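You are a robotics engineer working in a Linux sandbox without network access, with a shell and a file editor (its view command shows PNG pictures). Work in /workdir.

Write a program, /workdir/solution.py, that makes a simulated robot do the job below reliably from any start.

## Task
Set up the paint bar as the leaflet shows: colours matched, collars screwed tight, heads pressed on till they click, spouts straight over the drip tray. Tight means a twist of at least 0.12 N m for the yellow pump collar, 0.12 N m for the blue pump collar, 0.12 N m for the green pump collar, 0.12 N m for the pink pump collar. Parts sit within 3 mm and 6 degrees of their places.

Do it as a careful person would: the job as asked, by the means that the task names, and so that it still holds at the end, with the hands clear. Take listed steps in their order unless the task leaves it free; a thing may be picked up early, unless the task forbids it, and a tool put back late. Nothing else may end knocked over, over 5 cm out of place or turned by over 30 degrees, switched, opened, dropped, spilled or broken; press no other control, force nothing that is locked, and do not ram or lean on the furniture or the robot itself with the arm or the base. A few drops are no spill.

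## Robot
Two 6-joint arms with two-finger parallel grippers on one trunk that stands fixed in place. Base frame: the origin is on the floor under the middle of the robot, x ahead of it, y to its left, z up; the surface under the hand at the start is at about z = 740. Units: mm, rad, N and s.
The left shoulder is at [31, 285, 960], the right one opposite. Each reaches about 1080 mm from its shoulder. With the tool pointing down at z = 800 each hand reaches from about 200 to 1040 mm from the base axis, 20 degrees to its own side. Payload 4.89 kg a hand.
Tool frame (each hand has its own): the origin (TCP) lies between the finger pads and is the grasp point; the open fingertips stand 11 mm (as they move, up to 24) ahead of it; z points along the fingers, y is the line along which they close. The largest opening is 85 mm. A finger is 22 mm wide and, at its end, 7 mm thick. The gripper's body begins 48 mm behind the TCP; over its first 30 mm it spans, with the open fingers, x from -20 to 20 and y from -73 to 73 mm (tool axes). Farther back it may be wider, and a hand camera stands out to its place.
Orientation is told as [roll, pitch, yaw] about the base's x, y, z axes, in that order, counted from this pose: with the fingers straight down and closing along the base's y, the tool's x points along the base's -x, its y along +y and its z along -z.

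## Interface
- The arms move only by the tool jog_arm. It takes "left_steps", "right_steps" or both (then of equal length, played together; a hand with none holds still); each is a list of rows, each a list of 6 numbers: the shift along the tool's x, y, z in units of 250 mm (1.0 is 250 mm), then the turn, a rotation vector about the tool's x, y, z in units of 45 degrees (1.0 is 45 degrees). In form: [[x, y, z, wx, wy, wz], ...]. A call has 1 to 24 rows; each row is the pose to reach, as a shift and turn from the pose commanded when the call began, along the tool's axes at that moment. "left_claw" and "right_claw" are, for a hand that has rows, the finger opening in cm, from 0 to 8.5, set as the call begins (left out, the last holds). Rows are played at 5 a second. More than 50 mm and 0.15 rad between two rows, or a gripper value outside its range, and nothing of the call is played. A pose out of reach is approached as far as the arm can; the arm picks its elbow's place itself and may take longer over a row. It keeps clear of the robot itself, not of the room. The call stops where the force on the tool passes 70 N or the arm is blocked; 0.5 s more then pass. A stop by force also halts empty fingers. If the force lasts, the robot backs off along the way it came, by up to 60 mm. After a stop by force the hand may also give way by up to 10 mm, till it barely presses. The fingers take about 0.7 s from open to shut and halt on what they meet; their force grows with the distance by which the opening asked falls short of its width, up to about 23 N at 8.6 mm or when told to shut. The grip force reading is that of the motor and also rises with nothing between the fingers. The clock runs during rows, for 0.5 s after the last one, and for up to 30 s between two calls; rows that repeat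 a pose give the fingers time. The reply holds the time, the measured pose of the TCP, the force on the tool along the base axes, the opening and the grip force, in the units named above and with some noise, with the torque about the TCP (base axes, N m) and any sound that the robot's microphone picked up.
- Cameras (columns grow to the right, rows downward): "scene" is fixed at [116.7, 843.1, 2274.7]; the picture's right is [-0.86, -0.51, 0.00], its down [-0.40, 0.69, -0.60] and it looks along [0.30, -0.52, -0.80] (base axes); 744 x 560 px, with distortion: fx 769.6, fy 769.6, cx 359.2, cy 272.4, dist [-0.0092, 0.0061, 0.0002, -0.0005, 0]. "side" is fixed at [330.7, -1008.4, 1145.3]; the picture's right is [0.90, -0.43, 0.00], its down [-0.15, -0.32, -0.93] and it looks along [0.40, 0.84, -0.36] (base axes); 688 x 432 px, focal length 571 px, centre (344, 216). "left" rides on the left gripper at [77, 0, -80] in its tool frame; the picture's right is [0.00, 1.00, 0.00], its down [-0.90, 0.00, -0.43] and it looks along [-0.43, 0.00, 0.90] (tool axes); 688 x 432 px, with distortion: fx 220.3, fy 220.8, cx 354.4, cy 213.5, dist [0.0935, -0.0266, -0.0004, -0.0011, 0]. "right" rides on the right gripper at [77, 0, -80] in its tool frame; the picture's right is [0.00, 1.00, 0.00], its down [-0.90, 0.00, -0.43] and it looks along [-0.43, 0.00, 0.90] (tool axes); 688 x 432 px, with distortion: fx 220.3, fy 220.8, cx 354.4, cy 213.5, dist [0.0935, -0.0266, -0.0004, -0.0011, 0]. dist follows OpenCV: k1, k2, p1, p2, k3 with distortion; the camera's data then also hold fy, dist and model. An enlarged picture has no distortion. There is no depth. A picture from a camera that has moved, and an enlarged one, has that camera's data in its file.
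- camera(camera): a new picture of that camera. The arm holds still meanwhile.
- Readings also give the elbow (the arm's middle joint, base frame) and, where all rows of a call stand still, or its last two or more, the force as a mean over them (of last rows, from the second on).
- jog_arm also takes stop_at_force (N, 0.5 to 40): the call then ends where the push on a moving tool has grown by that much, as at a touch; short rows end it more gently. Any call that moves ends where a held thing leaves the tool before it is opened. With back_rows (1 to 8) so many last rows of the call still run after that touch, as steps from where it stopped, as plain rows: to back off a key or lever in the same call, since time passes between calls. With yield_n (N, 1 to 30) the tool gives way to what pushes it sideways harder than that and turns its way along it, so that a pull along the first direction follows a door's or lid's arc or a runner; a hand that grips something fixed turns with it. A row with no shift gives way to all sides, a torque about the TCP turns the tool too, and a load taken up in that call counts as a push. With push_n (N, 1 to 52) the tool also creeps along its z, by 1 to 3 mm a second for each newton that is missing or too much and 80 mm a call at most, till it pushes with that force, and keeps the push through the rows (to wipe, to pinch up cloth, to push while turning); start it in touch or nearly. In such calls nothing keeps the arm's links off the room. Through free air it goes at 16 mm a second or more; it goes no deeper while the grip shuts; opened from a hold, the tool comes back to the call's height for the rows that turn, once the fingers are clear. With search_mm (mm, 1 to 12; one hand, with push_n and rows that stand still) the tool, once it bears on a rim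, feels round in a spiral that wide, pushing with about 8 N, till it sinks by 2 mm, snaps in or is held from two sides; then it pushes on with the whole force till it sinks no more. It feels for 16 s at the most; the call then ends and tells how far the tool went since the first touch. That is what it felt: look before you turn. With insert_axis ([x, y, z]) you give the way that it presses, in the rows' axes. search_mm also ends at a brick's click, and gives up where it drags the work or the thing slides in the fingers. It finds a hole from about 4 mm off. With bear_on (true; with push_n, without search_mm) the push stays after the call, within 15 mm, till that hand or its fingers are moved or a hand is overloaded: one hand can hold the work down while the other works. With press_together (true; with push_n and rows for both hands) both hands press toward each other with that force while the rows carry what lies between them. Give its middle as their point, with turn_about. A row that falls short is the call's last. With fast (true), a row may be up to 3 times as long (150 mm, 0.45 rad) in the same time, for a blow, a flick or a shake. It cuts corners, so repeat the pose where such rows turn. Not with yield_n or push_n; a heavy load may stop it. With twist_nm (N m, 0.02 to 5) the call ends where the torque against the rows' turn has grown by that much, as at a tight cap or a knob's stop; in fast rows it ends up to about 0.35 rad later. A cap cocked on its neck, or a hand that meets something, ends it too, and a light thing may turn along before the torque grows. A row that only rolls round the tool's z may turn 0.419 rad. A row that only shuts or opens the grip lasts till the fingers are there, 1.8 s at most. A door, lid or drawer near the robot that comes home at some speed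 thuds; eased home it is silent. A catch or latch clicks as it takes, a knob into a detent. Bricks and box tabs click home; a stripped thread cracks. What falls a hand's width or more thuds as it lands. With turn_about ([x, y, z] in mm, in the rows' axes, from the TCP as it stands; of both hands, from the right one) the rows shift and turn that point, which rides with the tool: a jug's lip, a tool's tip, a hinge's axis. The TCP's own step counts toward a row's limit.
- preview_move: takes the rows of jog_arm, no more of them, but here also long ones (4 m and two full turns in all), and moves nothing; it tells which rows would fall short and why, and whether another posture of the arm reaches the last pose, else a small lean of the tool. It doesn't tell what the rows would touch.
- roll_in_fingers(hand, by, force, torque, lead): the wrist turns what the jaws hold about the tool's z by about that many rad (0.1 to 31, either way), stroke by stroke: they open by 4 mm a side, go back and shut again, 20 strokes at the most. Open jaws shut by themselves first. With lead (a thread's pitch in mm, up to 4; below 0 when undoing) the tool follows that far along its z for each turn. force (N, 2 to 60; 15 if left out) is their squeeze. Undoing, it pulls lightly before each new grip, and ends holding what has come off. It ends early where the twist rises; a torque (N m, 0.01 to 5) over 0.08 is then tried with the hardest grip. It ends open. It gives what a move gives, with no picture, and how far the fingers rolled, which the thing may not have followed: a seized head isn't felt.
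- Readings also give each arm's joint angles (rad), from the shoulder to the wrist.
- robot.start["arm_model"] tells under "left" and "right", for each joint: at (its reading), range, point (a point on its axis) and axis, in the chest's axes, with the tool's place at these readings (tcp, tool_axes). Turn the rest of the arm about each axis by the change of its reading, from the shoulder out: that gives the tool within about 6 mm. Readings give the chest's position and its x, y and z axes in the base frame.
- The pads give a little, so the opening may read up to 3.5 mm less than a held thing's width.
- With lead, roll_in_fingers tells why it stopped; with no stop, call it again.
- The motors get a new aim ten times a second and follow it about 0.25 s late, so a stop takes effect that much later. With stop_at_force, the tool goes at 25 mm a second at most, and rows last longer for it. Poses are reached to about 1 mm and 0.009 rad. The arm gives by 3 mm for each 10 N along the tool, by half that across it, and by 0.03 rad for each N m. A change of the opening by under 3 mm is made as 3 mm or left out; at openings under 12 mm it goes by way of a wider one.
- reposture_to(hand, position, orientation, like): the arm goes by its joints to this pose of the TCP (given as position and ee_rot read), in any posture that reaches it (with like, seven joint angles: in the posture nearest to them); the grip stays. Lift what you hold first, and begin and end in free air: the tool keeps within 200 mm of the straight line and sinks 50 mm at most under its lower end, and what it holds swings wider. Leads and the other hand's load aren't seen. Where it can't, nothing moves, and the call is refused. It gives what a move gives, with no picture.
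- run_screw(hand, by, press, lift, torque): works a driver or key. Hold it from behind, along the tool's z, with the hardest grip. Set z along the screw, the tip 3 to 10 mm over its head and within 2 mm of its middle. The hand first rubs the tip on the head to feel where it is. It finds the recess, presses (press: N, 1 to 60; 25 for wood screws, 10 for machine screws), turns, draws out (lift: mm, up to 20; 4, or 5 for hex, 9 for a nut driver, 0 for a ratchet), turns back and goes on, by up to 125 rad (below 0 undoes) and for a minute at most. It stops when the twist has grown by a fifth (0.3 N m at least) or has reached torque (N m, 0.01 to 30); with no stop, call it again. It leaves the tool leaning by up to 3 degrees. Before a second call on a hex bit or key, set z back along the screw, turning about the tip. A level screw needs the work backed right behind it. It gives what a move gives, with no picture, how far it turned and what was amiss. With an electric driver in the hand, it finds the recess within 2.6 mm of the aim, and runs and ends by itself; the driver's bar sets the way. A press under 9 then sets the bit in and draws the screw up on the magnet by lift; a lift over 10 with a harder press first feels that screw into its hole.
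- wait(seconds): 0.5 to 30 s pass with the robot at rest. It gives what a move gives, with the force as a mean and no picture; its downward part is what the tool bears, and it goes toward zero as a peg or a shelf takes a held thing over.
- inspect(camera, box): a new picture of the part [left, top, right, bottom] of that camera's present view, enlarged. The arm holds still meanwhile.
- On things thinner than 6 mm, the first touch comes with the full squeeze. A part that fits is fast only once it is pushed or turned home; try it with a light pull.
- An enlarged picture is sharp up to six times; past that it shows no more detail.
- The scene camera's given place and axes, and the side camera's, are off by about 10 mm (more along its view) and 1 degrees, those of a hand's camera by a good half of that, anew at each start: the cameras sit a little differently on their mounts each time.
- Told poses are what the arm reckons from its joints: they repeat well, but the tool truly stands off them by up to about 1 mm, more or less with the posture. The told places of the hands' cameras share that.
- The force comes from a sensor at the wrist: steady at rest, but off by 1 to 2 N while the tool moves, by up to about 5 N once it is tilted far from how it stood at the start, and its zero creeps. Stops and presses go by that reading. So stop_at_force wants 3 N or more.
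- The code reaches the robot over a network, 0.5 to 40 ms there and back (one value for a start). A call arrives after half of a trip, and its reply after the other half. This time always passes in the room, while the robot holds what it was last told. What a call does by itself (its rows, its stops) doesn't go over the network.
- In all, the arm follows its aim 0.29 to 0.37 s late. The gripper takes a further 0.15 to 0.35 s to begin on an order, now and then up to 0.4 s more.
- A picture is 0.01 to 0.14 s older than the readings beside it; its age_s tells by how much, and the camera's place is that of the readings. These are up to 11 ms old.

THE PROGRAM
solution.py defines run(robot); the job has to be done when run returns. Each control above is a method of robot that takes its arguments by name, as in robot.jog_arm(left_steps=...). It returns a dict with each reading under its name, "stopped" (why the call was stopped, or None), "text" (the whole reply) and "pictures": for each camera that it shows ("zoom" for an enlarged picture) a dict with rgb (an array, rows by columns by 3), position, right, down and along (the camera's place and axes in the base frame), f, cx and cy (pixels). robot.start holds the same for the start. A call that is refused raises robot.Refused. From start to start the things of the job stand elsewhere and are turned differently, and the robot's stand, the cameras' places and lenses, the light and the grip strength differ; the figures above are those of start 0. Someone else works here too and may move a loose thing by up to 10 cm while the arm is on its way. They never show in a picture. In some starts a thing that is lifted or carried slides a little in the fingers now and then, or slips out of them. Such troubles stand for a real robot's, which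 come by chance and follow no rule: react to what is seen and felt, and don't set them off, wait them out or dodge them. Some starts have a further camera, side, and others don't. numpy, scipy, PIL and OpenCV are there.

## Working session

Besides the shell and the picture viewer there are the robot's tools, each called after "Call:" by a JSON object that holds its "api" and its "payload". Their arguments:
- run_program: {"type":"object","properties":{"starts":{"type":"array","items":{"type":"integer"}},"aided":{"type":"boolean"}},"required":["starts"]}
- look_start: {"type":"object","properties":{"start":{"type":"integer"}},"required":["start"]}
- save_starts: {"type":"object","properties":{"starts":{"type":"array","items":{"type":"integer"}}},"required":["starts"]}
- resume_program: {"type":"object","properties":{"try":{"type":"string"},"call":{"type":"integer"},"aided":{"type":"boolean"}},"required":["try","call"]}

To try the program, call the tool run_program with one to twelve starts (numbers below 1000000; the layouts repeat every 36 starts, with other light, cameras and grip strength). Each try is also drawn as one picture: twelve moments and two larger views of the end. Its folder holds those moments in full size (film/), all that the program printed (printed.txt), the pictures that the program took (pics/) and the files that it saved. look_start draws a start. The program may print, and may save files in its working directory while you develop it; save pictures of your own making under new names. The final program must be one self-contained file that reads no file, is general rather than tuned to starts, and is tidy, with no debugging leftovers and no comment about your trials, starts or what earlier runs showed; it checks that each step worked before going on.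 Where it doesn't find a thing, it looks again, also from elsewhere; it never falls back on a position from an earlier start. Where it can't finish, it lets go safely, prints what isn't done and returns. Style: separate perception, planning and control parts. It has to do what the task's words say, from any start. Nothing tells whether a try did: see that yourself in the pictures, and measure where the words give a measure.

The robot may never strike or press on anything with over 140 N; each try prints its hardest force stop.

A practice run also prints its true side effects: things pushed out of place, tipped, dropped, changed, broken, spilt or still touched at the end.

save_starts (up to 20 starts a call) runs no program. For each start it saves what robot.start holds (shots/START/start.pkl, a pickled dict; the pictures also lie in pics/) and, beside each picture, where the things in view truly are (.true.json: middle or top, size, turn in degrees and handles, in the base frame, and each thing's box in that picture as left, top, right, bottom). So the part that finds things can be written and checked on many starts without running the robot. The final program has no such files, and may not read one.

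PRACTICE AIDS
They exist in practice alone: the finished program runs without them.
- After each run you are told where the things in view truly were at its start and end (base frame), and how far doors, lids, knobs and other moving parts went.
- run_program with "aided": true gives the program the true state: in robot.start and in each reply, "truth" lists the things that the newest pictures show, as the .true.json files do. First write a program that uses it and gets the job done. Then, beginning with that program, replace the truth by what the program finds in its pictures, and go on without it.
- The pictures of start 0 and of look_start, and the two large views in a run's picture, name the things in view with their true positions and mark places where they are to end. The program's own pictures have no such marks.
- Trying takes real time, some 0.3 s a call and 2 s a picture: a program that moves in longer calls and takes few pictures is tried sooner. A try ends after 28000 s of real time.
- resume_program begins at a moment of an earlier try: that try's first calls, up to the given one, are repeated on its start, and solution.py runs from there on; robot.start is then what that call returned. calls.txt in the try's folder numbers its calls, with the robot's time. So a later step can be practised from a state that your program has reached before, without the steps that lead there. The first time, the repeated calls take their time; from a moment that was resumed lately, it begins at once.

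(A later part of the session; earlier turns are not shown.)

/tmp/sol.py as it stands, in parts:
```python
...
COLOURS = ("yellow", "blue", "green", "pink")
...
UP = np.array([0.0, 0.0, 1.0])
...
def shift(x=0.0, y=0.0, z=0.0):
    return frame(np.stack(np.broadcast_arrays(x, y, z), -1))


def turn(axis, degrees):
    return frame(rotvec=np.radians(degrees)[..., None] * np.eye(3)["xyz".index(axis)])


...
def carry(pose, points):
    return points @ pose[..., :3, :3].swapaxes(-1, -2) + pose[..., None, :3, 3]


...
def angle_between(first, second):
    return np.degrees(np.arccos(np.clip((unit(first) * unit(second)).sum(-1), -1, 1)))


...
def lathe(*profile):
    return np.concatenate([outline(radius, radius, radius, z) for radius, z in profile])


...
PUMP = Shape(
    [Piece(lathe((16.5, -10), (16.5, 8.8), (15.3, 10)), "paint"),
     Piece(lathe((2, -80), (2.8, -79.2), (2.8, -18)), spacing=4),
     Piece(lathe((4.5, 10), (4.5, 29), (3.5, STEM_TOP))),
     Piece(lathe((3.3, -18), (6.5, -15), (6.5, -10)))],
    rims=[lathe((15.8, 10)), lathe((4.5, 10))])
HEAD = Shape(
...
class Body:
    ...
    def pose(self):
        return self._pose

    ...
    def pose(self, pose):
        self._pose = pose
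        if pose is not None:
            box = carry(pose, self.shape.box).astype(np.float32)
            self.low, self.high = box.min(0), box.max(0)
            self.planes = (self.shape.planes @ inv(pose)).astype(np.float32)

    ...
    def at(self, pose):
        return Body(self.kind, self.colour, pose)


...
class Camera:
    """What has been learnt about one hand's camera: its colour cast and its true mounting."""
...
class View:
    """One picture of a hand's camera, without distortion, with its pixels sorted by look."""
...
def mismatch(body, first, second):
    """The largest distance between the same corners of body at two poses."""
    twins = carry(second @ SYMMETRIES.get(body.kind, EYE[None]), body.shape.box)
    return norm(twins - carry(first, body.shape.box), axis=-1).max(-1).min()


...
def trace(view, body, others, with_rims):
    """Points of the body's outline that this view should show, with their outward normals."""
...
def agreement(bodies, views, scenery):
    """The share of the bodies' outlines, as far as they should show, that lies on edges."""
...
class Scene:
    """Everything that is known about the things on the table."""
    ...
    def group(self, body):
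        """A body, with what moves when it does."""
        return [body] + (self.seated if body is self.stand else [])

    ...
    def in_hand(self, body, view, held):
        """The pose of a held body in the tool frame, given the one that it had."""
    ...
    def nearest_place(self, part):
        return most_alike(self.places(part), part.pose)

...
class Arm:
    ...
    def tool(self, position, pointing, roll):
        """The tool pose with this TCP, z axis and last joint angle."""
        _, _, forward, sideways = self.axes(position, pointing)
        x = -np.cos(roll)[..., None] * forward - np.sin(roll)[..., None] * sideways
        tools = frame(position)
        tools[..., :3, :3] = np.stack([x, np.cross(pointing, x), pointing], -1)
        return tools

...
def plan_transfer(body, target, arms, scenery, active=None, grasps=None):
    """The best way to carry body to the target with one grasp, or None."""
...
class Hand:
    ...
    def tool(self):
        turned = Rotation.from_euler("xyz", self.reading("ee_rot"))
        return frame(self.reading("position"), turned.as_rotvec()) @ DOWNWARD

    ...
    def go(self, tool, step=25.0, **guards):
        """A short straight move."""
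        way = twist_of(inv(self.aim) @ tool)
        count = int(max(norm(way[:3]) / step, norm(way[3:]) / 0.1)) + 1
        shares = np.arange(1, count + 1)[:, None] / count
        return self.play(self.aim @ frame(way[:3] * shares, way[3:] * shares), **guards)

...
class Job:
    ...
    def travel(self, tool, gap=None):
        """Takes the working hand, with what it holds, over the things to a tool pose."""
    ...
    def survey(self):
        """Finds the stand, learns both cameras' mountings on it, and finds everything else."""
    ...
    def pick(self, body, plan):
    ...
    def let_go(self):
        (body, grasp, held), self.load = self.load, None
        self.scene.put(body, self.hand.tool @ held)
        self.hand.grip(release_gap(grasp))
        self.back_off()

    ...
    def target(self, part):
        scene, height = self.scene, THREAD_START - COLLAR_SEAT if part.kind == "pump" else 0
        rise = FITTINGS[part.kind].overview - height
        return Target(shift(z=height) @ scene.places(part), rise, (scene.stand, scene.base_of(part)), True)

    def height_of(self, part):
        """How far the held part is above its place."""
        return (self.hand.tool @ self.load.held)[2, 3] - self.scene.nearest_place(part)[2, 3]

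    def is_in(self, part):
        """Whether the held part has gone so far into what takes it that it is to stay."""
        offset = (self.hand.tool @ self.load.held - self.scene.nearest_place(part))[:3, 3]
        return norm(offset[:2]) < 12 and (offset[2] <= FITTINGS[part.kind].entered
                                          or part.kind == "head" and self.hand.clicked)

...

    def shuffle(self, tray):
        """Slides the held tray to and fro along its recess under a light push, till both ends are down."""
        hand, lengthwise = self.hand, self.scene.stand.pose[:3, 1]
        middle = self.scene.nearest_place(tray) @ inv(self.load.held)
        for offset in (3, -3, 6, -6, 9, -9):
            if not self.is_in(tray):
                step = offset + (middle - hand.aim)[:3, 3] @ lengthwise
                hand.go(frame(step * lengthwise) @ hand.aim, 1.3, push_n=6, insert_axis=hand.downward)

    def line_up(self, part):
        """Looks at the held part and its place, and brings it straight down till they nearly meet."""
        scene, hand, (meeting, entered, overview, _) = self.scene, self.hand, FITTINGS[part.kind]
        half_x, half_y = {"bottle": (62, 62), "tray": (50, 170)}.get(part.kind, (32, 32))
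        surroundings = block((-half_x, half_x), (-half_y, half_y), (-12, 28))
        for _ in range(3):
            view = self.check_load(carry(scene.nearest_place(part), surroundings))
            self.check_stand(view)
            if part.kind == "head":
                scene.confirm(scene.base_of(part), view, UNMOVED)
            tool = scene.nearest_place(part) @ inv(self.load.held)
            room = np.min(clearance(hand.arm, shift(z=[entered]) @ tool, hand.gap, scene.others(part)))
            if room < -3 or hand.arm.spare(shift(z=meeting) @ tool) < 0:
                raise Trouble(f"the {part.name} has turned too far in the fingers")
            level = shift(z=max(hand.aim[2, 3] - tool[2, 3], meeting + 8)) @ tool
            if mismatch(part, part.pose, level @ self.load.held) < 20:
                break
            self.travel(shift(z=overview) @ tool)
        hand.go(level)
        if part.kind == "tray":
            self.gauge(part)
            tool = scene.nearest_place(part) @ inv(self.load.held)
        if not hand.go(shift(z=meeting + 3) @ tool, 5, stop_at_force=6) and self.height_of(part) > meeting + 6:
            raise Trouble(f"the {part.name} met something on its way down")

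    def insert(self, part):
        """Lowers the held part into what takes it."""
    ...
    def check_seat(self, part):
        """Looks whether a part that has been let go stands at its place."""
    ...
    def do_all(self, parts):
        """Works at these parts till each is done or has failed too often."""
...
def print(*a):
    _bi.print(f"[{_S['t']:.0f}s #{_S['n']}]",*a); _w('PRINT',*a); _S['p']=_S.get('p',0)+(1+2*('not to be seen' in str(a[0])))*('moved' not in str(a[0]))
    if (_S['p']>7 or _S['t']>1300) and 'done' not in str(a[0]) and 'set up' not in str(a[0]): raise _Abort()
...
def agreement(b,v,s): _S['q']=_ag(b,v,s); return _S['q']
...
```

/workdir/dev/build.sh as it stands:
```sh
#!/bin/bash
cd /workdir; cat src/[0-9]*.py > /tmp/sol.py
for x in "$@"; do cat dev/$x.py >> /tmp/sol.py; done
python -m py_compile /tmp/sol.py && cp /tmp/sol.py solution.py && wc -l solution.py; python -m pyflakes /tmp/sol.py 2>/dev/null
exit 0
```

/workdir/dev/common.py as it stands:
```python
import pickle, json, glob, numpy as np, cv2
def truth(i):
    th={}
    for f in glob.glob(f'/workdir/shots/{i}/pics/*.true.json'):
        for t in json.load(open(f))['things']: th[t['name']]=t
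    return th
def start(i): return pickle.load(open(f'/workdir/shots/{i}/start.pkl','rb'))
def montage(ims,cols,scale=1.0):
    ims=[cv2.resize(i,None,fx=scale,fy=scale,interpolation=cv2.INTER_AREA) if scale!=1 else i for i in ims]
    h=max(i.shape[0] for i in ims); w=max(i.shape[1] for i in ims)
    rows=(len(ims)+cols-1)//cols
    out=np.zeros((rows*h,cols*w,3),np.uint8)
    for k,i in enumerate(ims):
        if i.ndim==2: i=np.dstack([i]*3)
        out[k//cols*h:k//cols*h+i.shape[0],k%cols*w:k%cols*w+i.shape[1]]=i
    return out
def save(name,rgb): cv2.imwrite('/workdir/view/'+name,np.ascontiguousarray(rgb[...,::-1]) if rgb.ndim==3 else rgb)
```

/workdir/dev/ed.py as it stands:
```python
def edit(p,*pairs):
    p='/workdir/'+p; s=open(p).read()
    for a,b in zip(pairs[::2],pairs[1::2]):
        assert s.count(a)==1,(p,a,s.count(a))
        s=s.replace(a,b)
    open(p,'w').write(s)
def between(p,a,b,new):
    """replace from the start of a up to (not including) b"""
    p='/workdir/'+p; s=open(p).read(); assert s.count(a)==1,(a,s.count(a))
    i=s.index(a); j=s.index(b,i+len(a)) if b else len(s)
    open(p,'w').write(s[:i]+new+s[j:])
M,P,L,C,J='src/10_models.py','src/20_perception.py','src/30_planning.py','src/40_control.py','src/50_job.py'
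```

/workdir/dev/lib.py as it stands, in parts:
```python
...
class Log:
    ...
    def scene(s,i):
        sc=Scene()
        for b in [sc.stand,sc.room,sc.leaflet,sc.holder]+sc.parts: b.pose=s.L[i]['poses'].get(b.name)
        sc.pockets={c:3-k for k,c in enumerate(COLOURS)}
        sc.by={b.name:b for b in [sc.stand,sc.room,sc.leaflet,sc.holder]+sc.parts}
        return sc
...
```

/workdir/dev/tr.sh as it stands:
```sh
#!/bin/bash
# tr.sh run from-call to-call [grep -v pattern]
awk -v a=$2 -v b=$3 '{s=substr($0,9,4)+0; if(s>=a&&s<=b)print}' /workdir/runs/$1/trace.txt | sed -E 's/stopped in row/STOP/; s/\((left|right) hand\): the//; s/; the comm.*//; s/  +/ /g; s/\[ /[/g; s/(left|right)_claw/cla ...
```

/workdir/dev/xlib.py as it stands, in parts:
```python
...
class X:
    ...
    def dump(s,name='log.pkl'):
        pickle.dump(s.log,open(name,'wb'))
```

View /workdir/view/x.png

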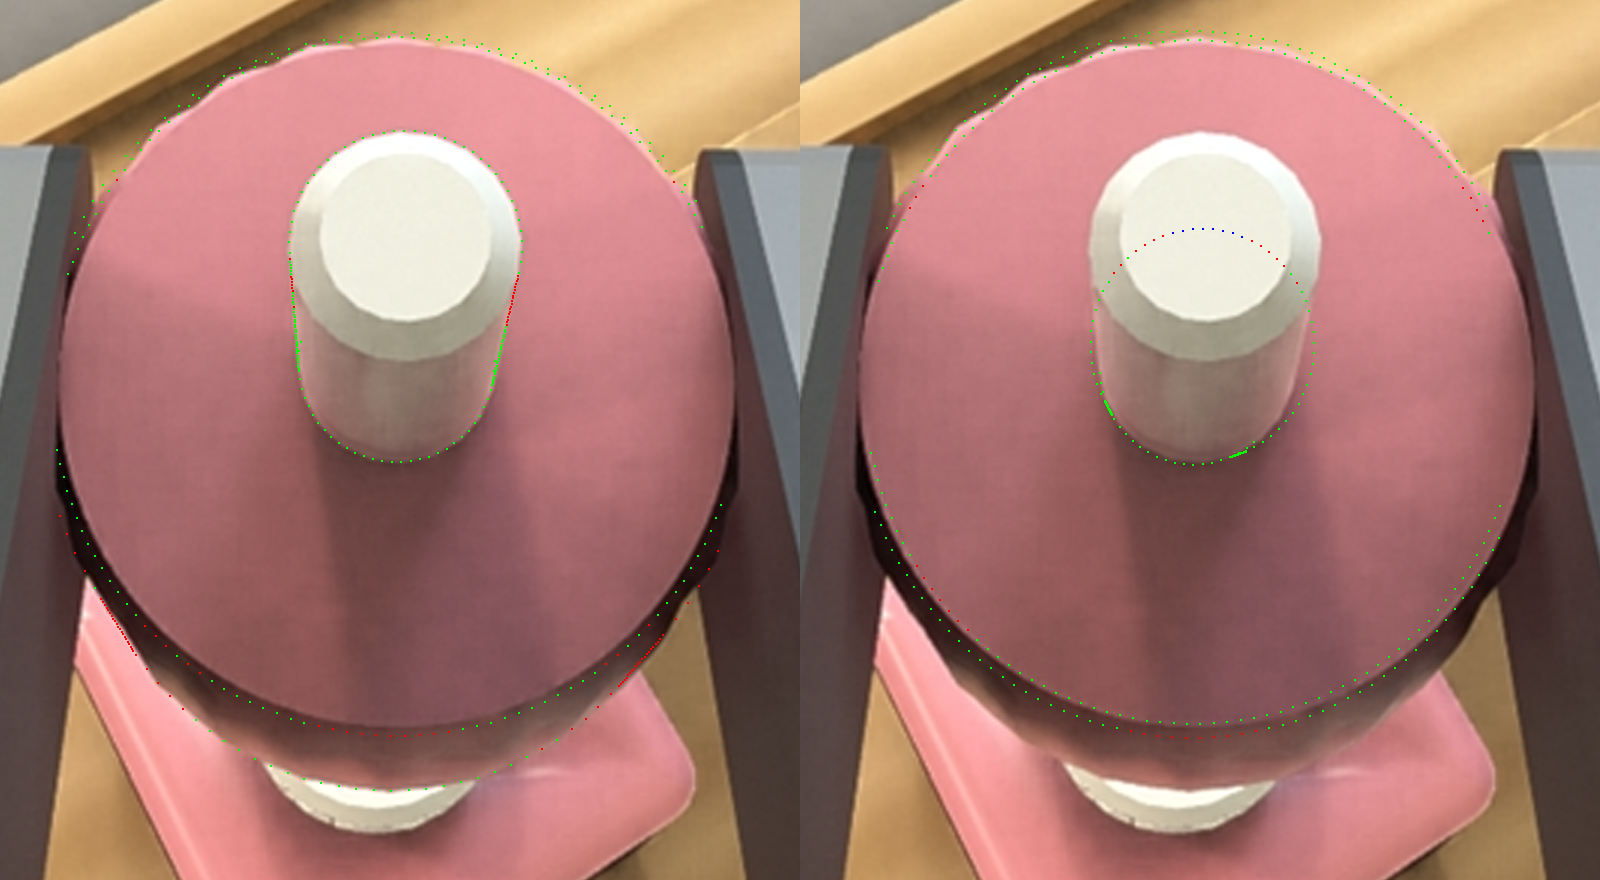

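```bash
cd /workdir/dev && cat > reg_collect.py <<'EOF'
# collects logged views by use into small pickles for regression
from lib import *
import re
out={'in_hand':[],'confirm':[]}
for r in sorted(glob.glob('/workdir/runs/0*_start*/log.pkl')):
    run=r.split('/')[-2]
    if int(run[:3])<17 or run[:3] in('020','021'): continue
    L=pickle.load(open(r,'rb')); idx={l['n']:i for i,l in enumerate(L)}
    first={}
    for l in L: first.setdefault(l['hand'],l)
    seen=set()
    for line in open(f'/workdir/runs/{run}/trace.txt'):
        m=re.match(r' *[\d.]+ # *(\d+) +in_hand (\w+ \w+)',line)
        if m and int(m.group(1)) in idx:
            l=L[idx[int(m.group(1))]]
            out['in_hand'].append((run,l['n'],m.group(2),l,first[l['hand']]['pic']))
print(len(out['in_hand']))
pickle.dump(out['in_hand'],open('/tmp/inhand.pkl','wb'))
EOF
python reg_collect.py; ls -la /tmp/inhand.pkl; cat > reg_inhand.py <<'EOF'
from lib import *
kind=sys.argv[1]; tag=sys.argv[2]
if len(sys.argv)>3: exec(open(sys.argv[3]).read())
D=pickle.load(open('/tmp/inhand.pkl','rb')); R=[]
def dec(p): p=dict(p); p['rgb']=cv2.imdecode(p['rgb'],1); return p
for run,n,name,l,p0 in D:
    if kind not in name: continue
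    cam=Camera(dec(p0)); cam.correction=l['correction']; v=View(cam,dec(l['pic']),l['tool'],l['gap'])
    sc=Scene(); by={b.name:b for b in [sc.stand,sc.room,sc.leaflet,sc.holder]+sc.parts}
    for k,b in by.items(): b.pose=l['poses'].get(k)
    b=by[name]; held=l['load'][1]; h=sc.in_hand(b,v,held); P=v.tool@h
    t=[x for x in l['truth'] if b.colour in x['name'] and {'pump':'collar'}.get(b.kind,b.kind) in x['name']][0]
    c=carry(P,np.array({'bottle':(0,0,49.5),'pump':(0,0,-25),'head':(23.5,0,10.2)}[b.kind],float))[0]
    q=agreement([b.at(P)],[v],sc.known)
    R.append((run,n,norm((c-t['centre'])[:2]),abs(c[2]-t['centre'][2]),abs(angle_between(P[:3,2],UP)-t['tilt']),q,mismatch(b,P,v.tool@held)))
A=np.array([r[2:] for r in R]); print(tag,kind,len(R),'median',np.median(A,0),'p95',np.percentile(A,95,axis=0),'q p5 %.2f'%np.percentile(A[:,3],5))
for r in R:
    if r[2]>2.6 or r[4]>3.5: print('  ',r[0],r[1],np.array(r[2:]))
EOF
cat > /tmp/v1.py <<'EOF'
PUMP.rims[0]=lathe((15.3,10))
EOF
(timeout 560 python reg_inhand.py pump base > /tmp/a.txt 2>&1 &) ; timeout 560 python reg_inhand.py pump rim /tmp/v1.py > /tmp/b.txt 2>&1; sleep 5; cat /tmp/a.txt /tmp/b.txt
```

```text
513
-rw-r--r-- 1 agent agent 236101959 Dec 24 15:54 /tmp/inhand.pkl
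base pump 211 median [0.85 0.45 0.47 0.87 1.39] p95 [2.15 1.69 3.15 0.95 2.73] q p5 0.80
   017_start21 111 [1.41 0.24 4.96 0.84 1.68]
   018_start16 284 [0.77 2.01 4.78 0.88 1.39]
   018_start27 261 [2.96 2.28 0.11 0.81 1.69]
   019_start45 191 [2.62 0.38 1.03 0.87 1.2 ]
   022_start82 276 [1.61 0.72 4.79 0.9  1.27]
   022_start85 197 [1.12 1.74 4.86 0.87 1.24]
   022_start87 92 [1.26 0.11 3.76 0.84 0.92]
   022_start89 193 [1.03 0.46 3.68 0.83 1.08]
   022_start90 154 [1.11 1.2  4.02 0.88 1.57]
   023_start106 137 [ 7.07  3.85 10.76  0.86 18.7 ]
   023_start106 143 [ 5.4   5.24 10.59  0.88  0.37]
   023_start106 149 [5.76 4.54 9.77 0.89 0.32]
   023_start73 151 [3.45 0.75 0.27 0.9  1.83]
rim pump 211 median [0.82 0.48 0.43 0.86 1.46] p95 [1.96 1.72 2.96 0.95 2.65] q p5 0.78
   017_start21 111 [1.41 0.24 4.96 0.84 1.68]
   018_start16 284 [0.77 2.01 4.78 0.88 1.39]
   019_start45 191 [2.62 0.38 1.03 0.87 1.2 ]
   022_start82 276 [1.61 0.72 4.79 0.9  1.27]
   022_start85 197 [1.12 1.74 4.86 0.87 1.24]
   022_start87 92 [1.26 0.11 3.76 0.84 0.92]
   022_start89 193 [1.03 0.46 3.68 0.83 1.08]
   022_start90 154 [1.11 1.2  4.02 0.88 1.57]
   023_start106 143 [ 5.55  5.46 10.62  0.79  0.31]
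   023_start106 149 [5.93 4.73 9.82 0.76 0.21]
   023_start73 151 [3.64 0.51 0.37 0.76 1.96]
```

```bash
cd /workdir && X='^ *[0-9.]+ # *[0-9]+ +(view|pick|line_up|insert|let_go|park|recover|withdraw)'; t(){ echo "== $1"; W=165 dev/tr.sh $1 $2 $3 "$X"; }; t 023_start104 328 337; t 023_start107 313 322;  t 023_start45 392 403
```

```text
== 023_start104
 662.0 #328 > l 13 {claw: 2.45} [695.9, 259.8, 833.0] [0.3 0.2 -5.6] F [-0.5, 0.0, -0.1] Tz 0.02 gap 24.9 
 662.0 #329 confirm tray 0.90 q=0.90 [697.2 282. 740.2]/[0. -0. 84.] est-true [-1.8 0. 0.2] true [699.0, 282.0, 750.0] yaw -6.0 tilt 0
 662.0 #329 locate tray False q=0.90 [697.2 282. 740.2]/[0. -0. 84.] est-true [-1.8 0. 0.2] true [699.0, 282.0, 750.0] yaw -6.0 tilt 0
 663.1 #330 > l 1 [696.1, 259.8, 813.4] [-0.1 -0.2 -6.1] F [-0.1, -0.8, 0.4] Tz 0.02 gap 24.9 
 665.6 #331 > l 9 {saf: 6} [695.5, 260.2, 773.1] [-0.1 -0.2 -6. ] F [-0.4, 0.0, -0.8] Tz 0.03 gap 24.9 
 666.9 #332 > l 1 {claw: 0.0} [695.5, 260.2, 773.1] [-0.1 -0.2 -6. ] F [-0.5, 0.1, -0.6] Tz 0.03 gap 0.0 
 666.9 #332 PRINT the fingers missed the tray
 668.2 #333 > l 1 {claw: 2.5} [695.5, 260.2, 773.1] [-0.1 -0.2 -6. ] F [-0.6, 0.0, -0.4] Tz 0.02 gap 24.9 
 669.5 #334 > l 3 [695.5, 260.0, 832.8] [-0.1 -0.2 -6. ] F [-0.8, -0.4, -0.9] Tz 0.02 gap 24.9 
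 669.5 #334 look_for tray
 671.2 #335 > l 5 {claw: 8.5} [665.8, 281.2, 979.7] [0.1 -14.9 0.2] F [-0.4, -0.1, -0.7] Tz 0.0 gap 85.1 
 674.6 #337 > l 13 {claw: 8.5} [692.3, 313.5, 980.0] [0.1 -14.8 -79.8] F [-1.2, -0.4, -0.7] Tz 0.06 gap 85.1 
== 023_start107
 613.3 #313 confirm yellow head 0.83 q=0.83 [637.8 -21.9 740.1]/[0. -0. 124.2] est-true [-0.4 0.5 0.3] true [625.0, -3.0, 750.0] yaw -146.0 tilt 0
 613.3 #314 sideup yellow head est tilt 0 same 0.87 over 0.80 est-true [-0.4 0.5 0.3] true [625.0, -3.0, 750.0] yaw -146.0 tilt 0
 614.6 #315 > l 1 [637.4, -21.7, 807.1] [-0.1 0.1 -55.8] F [0.2, -0.5, -0.3] Tz -0.01 gap 42.2 
 617.1 #316 > l 9 {saf: 6} [637.7, -21.9, 766.8] [-0.1 0.1 -55.8] F [-0.2, 0.0, -0.9] Tz 0.0 gap 42.2 
 619.1 #317 > l 1 {claw: 0.0} [637.8, -21.9, 766.8] [-0.1 0.1 -55.8] F [-0.4, 0.1, -0.6] Tz 0.01 gap 0.0 
 619.1 #317 PRINT the fingers missed the yellow head
 620.4 #318 > l 1 {claw: 2.5} [637.7, -21.9, 766.8] [-0.1 0.1 -55.8] F [-0.2, -0.1, -0.5] Tz 0.0 gap 25.0 
 621.7 #319 > l 3 [637.8, -21.8, 826.6] [0. 0.1 -55.8] F [-0.2, -0.1, -1.1] Tz -0.02 gap 25.0 
 621.7 #319 look_for yellow head
 624.2 #320 > l 9 {claw: 8.5} [604.0, -22.0, 979.2] [0.2 -15.2 -0.1] F [-0.1, -0.4, -2.2] Tz -0.02 gap 85.1 
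 627.6 #322 > l 13 {claw: 8.5} [632.5, 10.6, 979.8] [0.1 -15.2 -80.2] F [-0.4, -1.1, -1.6] Tz 0.03 gap 85.1 
== 023_start45
 699.6 #392 > r 3 {claw: 4.2} [644.6, -303.3, 826.8] [0.1 -0.1 106.5] F [-0.4, 0.5, 0.0] Tz 0.01 gap 42.0 
 699.6 #393 confirm pink head 0.74 q=0.74 [644.9 -304.9 740.3]/[-0. -0. -73.5] est-true [-0.4 -0.5 0.5] true [652.0, -327.0, 750.0] yaw 16.0 tilt 0
 699.6 #393 confirm holder 0.68 q=0.68 [750.1 -226.1 740.4]/[-0.1 0. -0.4] est-true [1.1 -1.1 0.4] true [749.0, -225.0, 780.0] yaw -90.0 tilt 0
 699.6 #393 PRINT something has moved at the pink head
 699.6 #393 seat pink head <right w24/42 c0.4 place-lean 0 exit [0. 0. 49.] goal [687.3 -6.7 862.5]>
 700.7 #394 > r 2 {claw: 4.2} [644.4, -304.6, 826.8] [0. -0.1 106.5] F [-0.5, 0.7, 0.6] Tz 0.0 gap 42.0 
 700.7 #395 confirm pink head 0.83 q=0.83 [645. -305. 740.3]/[-0. -0. -73.4] est-true [-0.3 -0.6 0.5] true [652.0, -327.0, 750.0] yaw 16.0 tilt 0
 700.7 #396 sideup pink head est tilt 0 same 0.92 over 0.80 est-true [-0.3 -0.6 0.5] true [652.0, -327.0, 750.0] yaw 16.0 tilt 0
 701.8 #397 > r 1 [645.0, -304.7, 806.9] [0. 0. 106.5] F [-0.5, 0.4, 0.3] Tz 0.0 gap 42.0 
 704.2 #398 > r 9 {saf: 6} [645.6, -305.0, 773.5] [0. -0.1 106.5] F [-0.3, 0.6, 0.1] Tz 0.0 gap 42.0 STOP 9 force
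 704.2 #398 PRINT the fingers met something at the pink head
 705.4 #399 > r 1 {claw: 5.4} [644.7, -305.4, 773.6] [0. -0.1 106.5] F [-0.3, 0.6, -0.4] Tz 0.0 gap 53.9 
 706.6 #400 > r 3 [645.0, -305.4, 834.5] [0. 0. 106.5] F [-0.2, 0.6, -0.5] Tz -0.03 gap 53.9 
 706.6 #400 look_for pink head
 710.2 #401 > r 15 {claw: 8.5} [612.2, -304.8, 980.3] [-0.2 -14.9 -0.2] F [-0.4, 0.7, -0.2] Tz -0.04 gap 84.7 
 713.5 #403 > r 13 {claw: 8.5} [639.3, -337.5, 979.7] [0. -15.1 80.3] F [-0.7, 1.3, -0.3] Tz -0.02 gap 84.7 
```

```bash
cd /workdir && t(){ grep -E "$4" runs/$1/trace.txt | awk -v a=$2 -v b=$3 '{s=substr($0,9,4)+0; if(s>=a&&s<=b)print}' | sed -E 's/ +/ /g' | cut -c1-190; echo; }; t 023_start104 328 345 "(locate|confirm) tray"; t 023_start107 313 330 "(locate|confirm) yellow head"; t 023_start45 380 410 "(locate|confirm) pink head";  t 023_start45 355 370 "(locate|confirm) "; t 023_start73 359 385 "(locate|confirm) green head|relay|seat |sideup"; t 023_start107 80 90 "(locate|confirm|seating) "; t 023_start91 0 500 "confirm stand" | awk '{print $2,$3,$(NF-6),$(NF-5),$(NF-2)}' | uniq -f2 | head -20
```

```text
 662.0 #329 confirm tray 0.90 q=0.90 [697.2 282. 740.2]/[ 0. -0. 84.] est-true [-1.8 0. 0.2] true [699.0, 282.0, 750.0] yaw -6.0 tilt 0
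 662.0 #329 locate tray False q=0.90 [697.2 282. 740.2]/[ 0. -0. 84.] est-true [-1.8 0. 0.2] true [699.0, 282.0, 750.0] yaw -6.0 tilt 0
 674.6 #338 locate tray True q=0.94 [661.3 347.9 739.7]/[-0. -0. 85.1] est-true [-0.7 0.9 -0.3] true [662.0, 347.0, 750.0] yaw -5.0 tilt 0
 681.1 #341 confirm tray 0.94 q=0.94 [661. 347.3 739.9]/[-0. -0. 85.1] est-true [-1. 0.3 -0.1] true [662.0, 347.0, 750.0] yaw -5.0 tilt 0
 681.1 #341 locate tray False q=0.94 [661. 347.3 739.9]/[-0. -0. 85.1] est-true [-1. 0.3 -0.1] true [662.0, 347.0, 750.0] yaw -5.0 tilt 0
 684.7 #343 confirm tray 0.90 q=0.90 [660.5 347.6 740. ]/[ 0. -0. 85.] est-true [-1.5 0.6 -0. ] true [662.0, 347.0, 750.0] yaw -5.0 tilt 0
 684.7 #343 locate tray False q=0.91 [660.5 347.6 740. ]/[ 0. -0. 85.] est-true [-1.5 0.6 -0. ] true [662.0, 347.0, 750.0] yaw -5.0 tilt 0

 613.3 #313 confirm yellow head 0.83 q=0.83 [637.8 -21.9 740.1]/[ 0. -0. 124.2] est-true [-0.4 0.5 0.3] true [625.0, -3.0, 750.0] yaw -146.0 tilt 0
 627.6 #323 locate yellow head True q=0.77 [ 662.7 -113.2 740.1]/[ 0. -0. 134.7] est-true [0.2 0.5 0.3] true [646.0, -97.0, 750.0] yaw -135.0 tilt 0

 699.6 #393 confirm pink head 0.74 q=0.74 [ 644.9 -304.9 740.3]/[ -0. -0. -73.5] est-true [-0.4 -0.5 0.5] true [652.0, -327.0, 750.0] yaw 16.0 tilt 0
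 700.7 #395 confirm pink head 0.83 q=0.83 [ 645. -305. 740.3]/[ -0. -0. -73.4] est-true [-0.3 -0.6 0.5] true [652.0, -327.0, 750.0] yaw 16.0 tilt 0
 713.5 #404 locate pink head True q=0.80 [ 651.4 -243.9 739.9]/[ 0. 0. -58.9] est-true [-0.4 -0. 0.1] true [664.0, -264.0, 750.0] yaw 32.0 tilt 0
 716.5 #406 confirm pink head 0.74 q=0.74 [ 652. -244.3 739.9]/[ 0. 0. -58.6] est-true [ 0.2 -0.4 0.1] true [664.0, -264.0, 750.0] yaw 32.0 tilt 0

 643.2 #356 confirm stand 0.76 q=0.76 [656.3 111.4 739.9]/[ 0.1 -0.1 -0.9] est-true [-1.7 1.4 -0.1] true [658.0, 110.0, 758.0] yaw -91.0 tilt 0
 650.9 #362 confirm stand 0.81 q=0.81 [656.2 111.1 740.1]/[ 0.1 -0.1 -0.9] est-true [-1.9 1.1 0.1] true [658.0, 110.0, 758.0] yaw -91.0 tilt 0
 650.9 #362 confirm yellow head 0.62 q=0.48 [689.7 227.5 861.9]/[ 0.1 0.4 178.3] est-true [-0.8 0.2 0.2] true [667.0, 228.0, 872.0] yaw -91.0 tilt 0
 657.4 #365 confirm blue head 0.83 q=0.83 [ 781.9 -442.8 740.3]/[ 0. -0. 85.9] est-true [0.6 0.6 0.5] true [783.0, -420.0, 750.0] yaw 176.0 tilt 0
 657.4 #365 confirm holder 0.39 q=0.39 [ 744.6 -224.8 740.2]/[-0.1 0. 2.5] est-true [-4.4 0.3 0.2] true [749.0, -225.0, 780.0] yaw -90.0 tilt 0
 657.4 #365 confirm pink head 0.71 q=0.71 [ 644.8 -302.9 740.3]/[ -0. -0. -73.5] est-true [-0.6 1.5 0.5] true [652.0, -327.0, 750.0] yaw 16.0 tilt 0
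 658.6 #367 confirm blue head 0.85 q=0.85 [ 781.9 -442.6 740.3]/[-0. -0. 85.6] est-true [0.7 0.8 0.5] true [783.0, -420.0, 750.0] yaw 176.0 tilt 0

 685.7 #365 seat green head <right w24/42 c1.6 place-lean 0 exit [ 0. 0. 49.] goal [791.6 -29.6 861.7]>
 690.1 #367 confirm green head 0.81 q=0.81 [882. -73.7 739.6]/[ 0. 0. -39.8] est-true [-1. 0.3 -0.2] true [901.0, -89.0, 750.0] yaw 51.0 tilt 0
 690.1 #368 sideup green head est tilt 0 same 0.93 over 0.79 est-true [-1. 0.3 -0.2] true [901.0, -89.0, 750.0] yaw 51.0 tilt 0
 707.6 #378 locate green head True q=0.79 [889.2 17.9 740. ]/[ 0. -0. -23.3] est-true [-0.2 -1.4 0.2] true [911.0, 10.0, 750.0] yaw 66.0 tilt 0
 707.6 #378 seat yellow head <right w24/42 c2.0 place-lean 15 exit [ 0. 0. 49.] goal [791.7 126.4 861.2]>
 712.6 #381 sideup yellow head est tilt 0 same 0.91 over 0.78 est-true [-0.2 -0.8 0.4] true [664.0, -524.0, 750.0] yaw -105.0 tilt 0

 151.1 # 83 confirm stand 0.87 q=0.87 [759.1 11.2 740.9]/[ 0. 0.2 -0. ] est-true [0.1 1.2 0.9] true [759.0, 10.0, 758.0] yaw -90.0 tilt 0
 151.1 # 83 confirm green bottle 0.87 q=0.87 [792. -27.9 746. ]/[ 0. 1.1 -0.4] est-true [ 3. 1.1 -1.5] true [790.0, -29.0, 797.0] yaw 180.0 tilt 0
 151.1 # 83 seating green bottle False [ 1. -2.8 1.1 0.4]
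 156.1 # 87 locate green bottle True q=0.85 [790.9 -28.1 748.6]/[-0.1 -0.4 -1.7] est-true [0.6 1. 1.1] true [790.0, -29.0, 797.0] yaw 180.0 tilt 0
 156.1 # 87 seating green bottle True [0. 0. 0.2 0. ]

# 33 [809.0, 10.0, -90.0
# 54 [808.0, 12.0, -91.0awk: cmd. line:1: (FILENAME=- FNR=45) fatal: attempt to access field -6
```

```bash
cd /workdir; grep -h -o "heard: .*" runs/02[23]*/trace.txt | cut -c1-40 | sort | uniq -c; ls view | head -40
```

```text
      1 heard: snap
      1 heard: snap | stopped in row 10 (right h
      1 heard: snap | stopped in row 3 (left han
      2 heard: snap | stopped in row 3 (right ha
      1 heard: snap | stopped in row 7 (right ha
      4 heard: snap | stopped in row 8 (left han
     13 heard: snap | stopped in row 8 (right ha
     10 heard: snap | stopped in row 9 (left han
     39 heard: snap | stopped in row 9 (right ha
      1 heard: thud | stopped in row 11 (left ha
      2 heard: thud | stopped in row 7 (right ha
a.png
b.png
c.png
d.png
e.png
f.png
f1.png
f2.png
f3.png
maps0.png
maps1.png
maps2.png
scenes0.png
scenes1.png
scenes2.png
t1.png
x.png
```

```bash
cd /workdir && cat > /tmp/e.py <<'EOF'
exec(open('dev/ed.py').read())
between(J,'    def shuffle(self, tray):','    def line_up','''    def shuffle(self, tray):
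        """Slides the held tray about in its recess under a light push, till both ends are down."""
        hand, across = self.hand, self.scene.stand.pose[:2, :2]
        middle = self.scene.nearest_place(tray) @ inv(self.load.held)
        for offset in ((2.5, 0), (-2.5, 0), (0, 3), (0, -3), (1, 6), (-1, -6), (-1, 9), (1, -9)):
            if not self.is_in(tray):
                step = across @ offset + (middle - hand.aim)[:2, 3]
                hand.go(shift(*step) @ hand.aim, 1.3, push_n=6, insert_axis=hand.downward)

''')
edit(M,'lathe((15.8, 10))','lathe((15.4, 10))')
EOF
python /tmp/e.py; cat > dev/force.py <<'EOF'

# ---- dev experiment: biased tray insertions
def _exp(self):
    self.survey(); sc=self.scene; tray=sc.tray
    for c in COLOURS: self.do_all([sc.bottles[c]])
    plan=plan_transfer(tray,self.target(tray),self.arms,sc.known,self.active)
    self.pick(tray,plan); self.travel(shift(z=38)@plan.goal@plan.grasp.tool)
    for dx,dy,a in ((1,0,.4),(-1,0,.4),(0,0,.8),(-1,3,-.5),(1,-3,.5),(0,0,1.5),(0,5,0)):
        b=shift(dx,dy)@turn('z',a); h0=self.load.held; self.load=self.load._replace(held=h0@b); t0=_S['t']
        try: self.insert(tray); _bi.print('tray',dx,dy,a,'in %.1f'%self.height_of(tray),'%.0fs'%(_S['t']-t0))
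        except Trouble as t: _bi.print('tray',dx,dy,a,t)
        self.hand.go(shift(z=38)@self.hand.aim); self.load=self.load._replace(held=self.load.held@inv(b))
    self.insert(tray); self.let_go(); self.check_seat(tray)
Job.run=_exp
EOF
dev/build.sh hook force
```

```text
2266 solution.py
```

Call:
{"api": "run_program", "payload": {"starts": [106,45], "aided": true}}

```text
start 106: the program ran to its end; ended at 340 s after 201 calls; force stops 0; side effects: none; picture: runs/024_start106/film.png
truly, at the start (base frame, mm): drip tray middle [801.0, 270.0, 750.0], turned -92.0 degrees; square yellow bottle middle [676.0, 424.0, 789.0], turned 112.0 degrees; square blue bottle middle [588.0, 432.0, 789.0], turned 54.0 degrees; square green bottle middle [643.0, 275.0, 789.0], turned 155.0 degrees; square pink bottle middle [492.0, 115.0, 789.0], turned 101.0 degrees; yellow pump collar middle [799.0, -538.0, 756.0], turned -38.0 degrees; yellow pump head middle [456.0, -569.0, 750.0], turned -26.0 degrees; blue pump collar middle [802.0, 37.0, 756.0], turned -106.0 degrees; blue pump head middle [845.0, -352.0, 750.0], turned 141.0 degrees; green pump collar middle [526.0, -359.0, 756.0], turned 108.0 degrees; green pump head middle [667.0, -287.0, 750.0], turned 8.0 degrees; pink pump collar middle [614.0, -403.0, 756.0], turned -79.0 degrees; pink pump head middle [671.0, -592.0, 750.0], turned 155.0 degrees; paint bar stand middle [659.0, -40.0, 758.0], turned -90.0 degrees; pump holder middle [749.0, -384.0, 780.0], turned -94.0 degrees
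truly, at the end (base frame, mm): drip tray middle [618.0, -34.0, 759.0], turned -91.0 degrees; square yellow bottle middle [688.0, 82.0, 797.0], turned 89.0 degrees; square blue bottle middle [687.0, 4.0, 797.0], turned -1.0 degrees; square green bottle middle [686.0, -74.0, 797.0], turned 89.0 degrees; square pink bottle middle [684.0, -152.0, 797.0], turned 89.0 degrees; yellow pump collar middle [799.0, -538.0, 756.0], turned -38.0 degrees; yellow pump head middle [456.0, -569.0, 750.0], turned -26.0 degrees; blue pump collar middle [802.0, 37.0, 756.0], turned -106.0 degrees; blue pump head middle [845.0, -352.0, 750.0], turned 141.0 degrees; green pump collar middle [526.0, -359.0, 756.0], turned 108.0 degrees; green pump head middle [667.0, -287.0, 750.0], turned 8.0 degrees; pink pump collar middle [614.0, -403.0, 756.0], turned -79.0 degrees; pink pump head middle [671.0, -592.0, 750.0], turned 155.0 degrees; pump holder middle [749.0, -384.0, 780.0], turned -94.0 degrees
tray 1 0 0.4 in 0.1 8s
tray -1 0 0.4 in 0.5 8s
tray 0 0 0.8 in 1.2 16s
tray -1 3 -0.5 in 0.0 20s
tray 1 -3 0.5 in 1.4 41s
tray 0 0 1.5 in -0.2 15s
tray 0 5 0 in 1.4 18s
[340s #201] Not done: yellow pump, blue pump, green pump, pink pump, yellow head, blue head, green head, pink head
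wall 362 cpu 15 views 39

start 45: the program ran to its end; ended at 295 s after 178 calls; force stops 0; side effects: none; picture: runs/024_start45/film.png
truly, at the start (base frame, mm): drip tray middle [768.0, 341.0, 750.0], turned -1.0 degrees; square yellow bottle middle [675.0, 432.0, 789.0], turned 148.0 degrees; square blue bottle middle [467.0, 510.0, 789.0], turned 39.0 degrees; square green bottle middle [922.0, 452.0, 789.0], turned -35.0 degrees; square pink bottle middle [767.0, 568.0, 789.0], turned 162.0 degrees; yellow pump collar middle [709.0, -143.0, 756.0], turned -100.0 degrees; yellow pump head middle [521.0, -55.0, 750.0], turned 41.0 degrees; blue pump collar middle [793.0, 208.0, 756.0], turned 75.0 degrees; blue pump head middle [783.0, -420.0, 750.0], turned 176.0 degrees; green pump collar middle [701.0, -404.0, 756.0], turned -140.0 degrees; green pump head middle [803.0, -38.0, 750.0], turned -158.0 degrees; pink pump collar middle [672.0, -90.0, 756.0], turned 112.0 degrees; pink pump head middle [652.0, -327.0, 750.0], turned 16.0 degrees; pump holder middle [749.0, -225.0, 780.0], turned -90.0 degrees; paint bar stand middle [659.0, 110.0, 758.0], turned -90.0 degrees
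truly, at the end (base frame, mm): drip tray middle [619.0, 111.0, 759.0], turned -91.0 degrees; square yellow bottle middle [690.0, 227.0, 797.0], turned 89.0 degrees; square blue bottle middle [689.0, 149.0, 797.0], turned -1.0 degrees; square green bottle middle [687.0, 71.0, 797.0], turned -91.0 degrees; square pink bottle middle [686.0, -6.0, 797.0], turned 89.0 degrees; yellow pump collar middle [709.0, -143.0, 756.0], turned -100.0 degrees; yellow pump head middle [521.0, -55.0, 750.0], turned 41.0 degrees; blue pump collar middle [793.0, 208.0, 756.0], turned 75.0 degrees; blue pump head middle [783.0, -420.0, 750.0], turned 176.0 degrees; green pump collar middle [701.0, -404.0, 756.0], turned -140.0 degrees; green pump head middle [803.0, -38.0, 750.0], turned -158.0 degrees; pink pump collar middle [672.0, -90.0, 756.0], turned 112.0 degrees; pink pump head middle [652.0, -327.0, 750.0], turned 16.0 degrees
tray 1 0 0.4 in 0.6 12s
tray -1 0 0.4 in 0.5 8s
tray 0 0 0.8 in 1.0 14s
tray -1 3 -0.5 in 1.7 14s
tray 1 -3 0.5 in -0.4 16s
tray 0 0 1.5 in -0.1 15s
tray 0 5 0 in 1.4 14s
[295s #178] Not done: yellow pump, blue pump, green pump, pink pump, yellow head, blue head, green head, pink head
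wall 326 cpu 13 views 37
```

```bash
cd /workdir && dev/build.sh hook; df -h /workdir | tail -1; du -sh runs
```

```text
2252 solution.py
/dev/vda        252G  7.0G   75G   9% /
5.1G	runs
```

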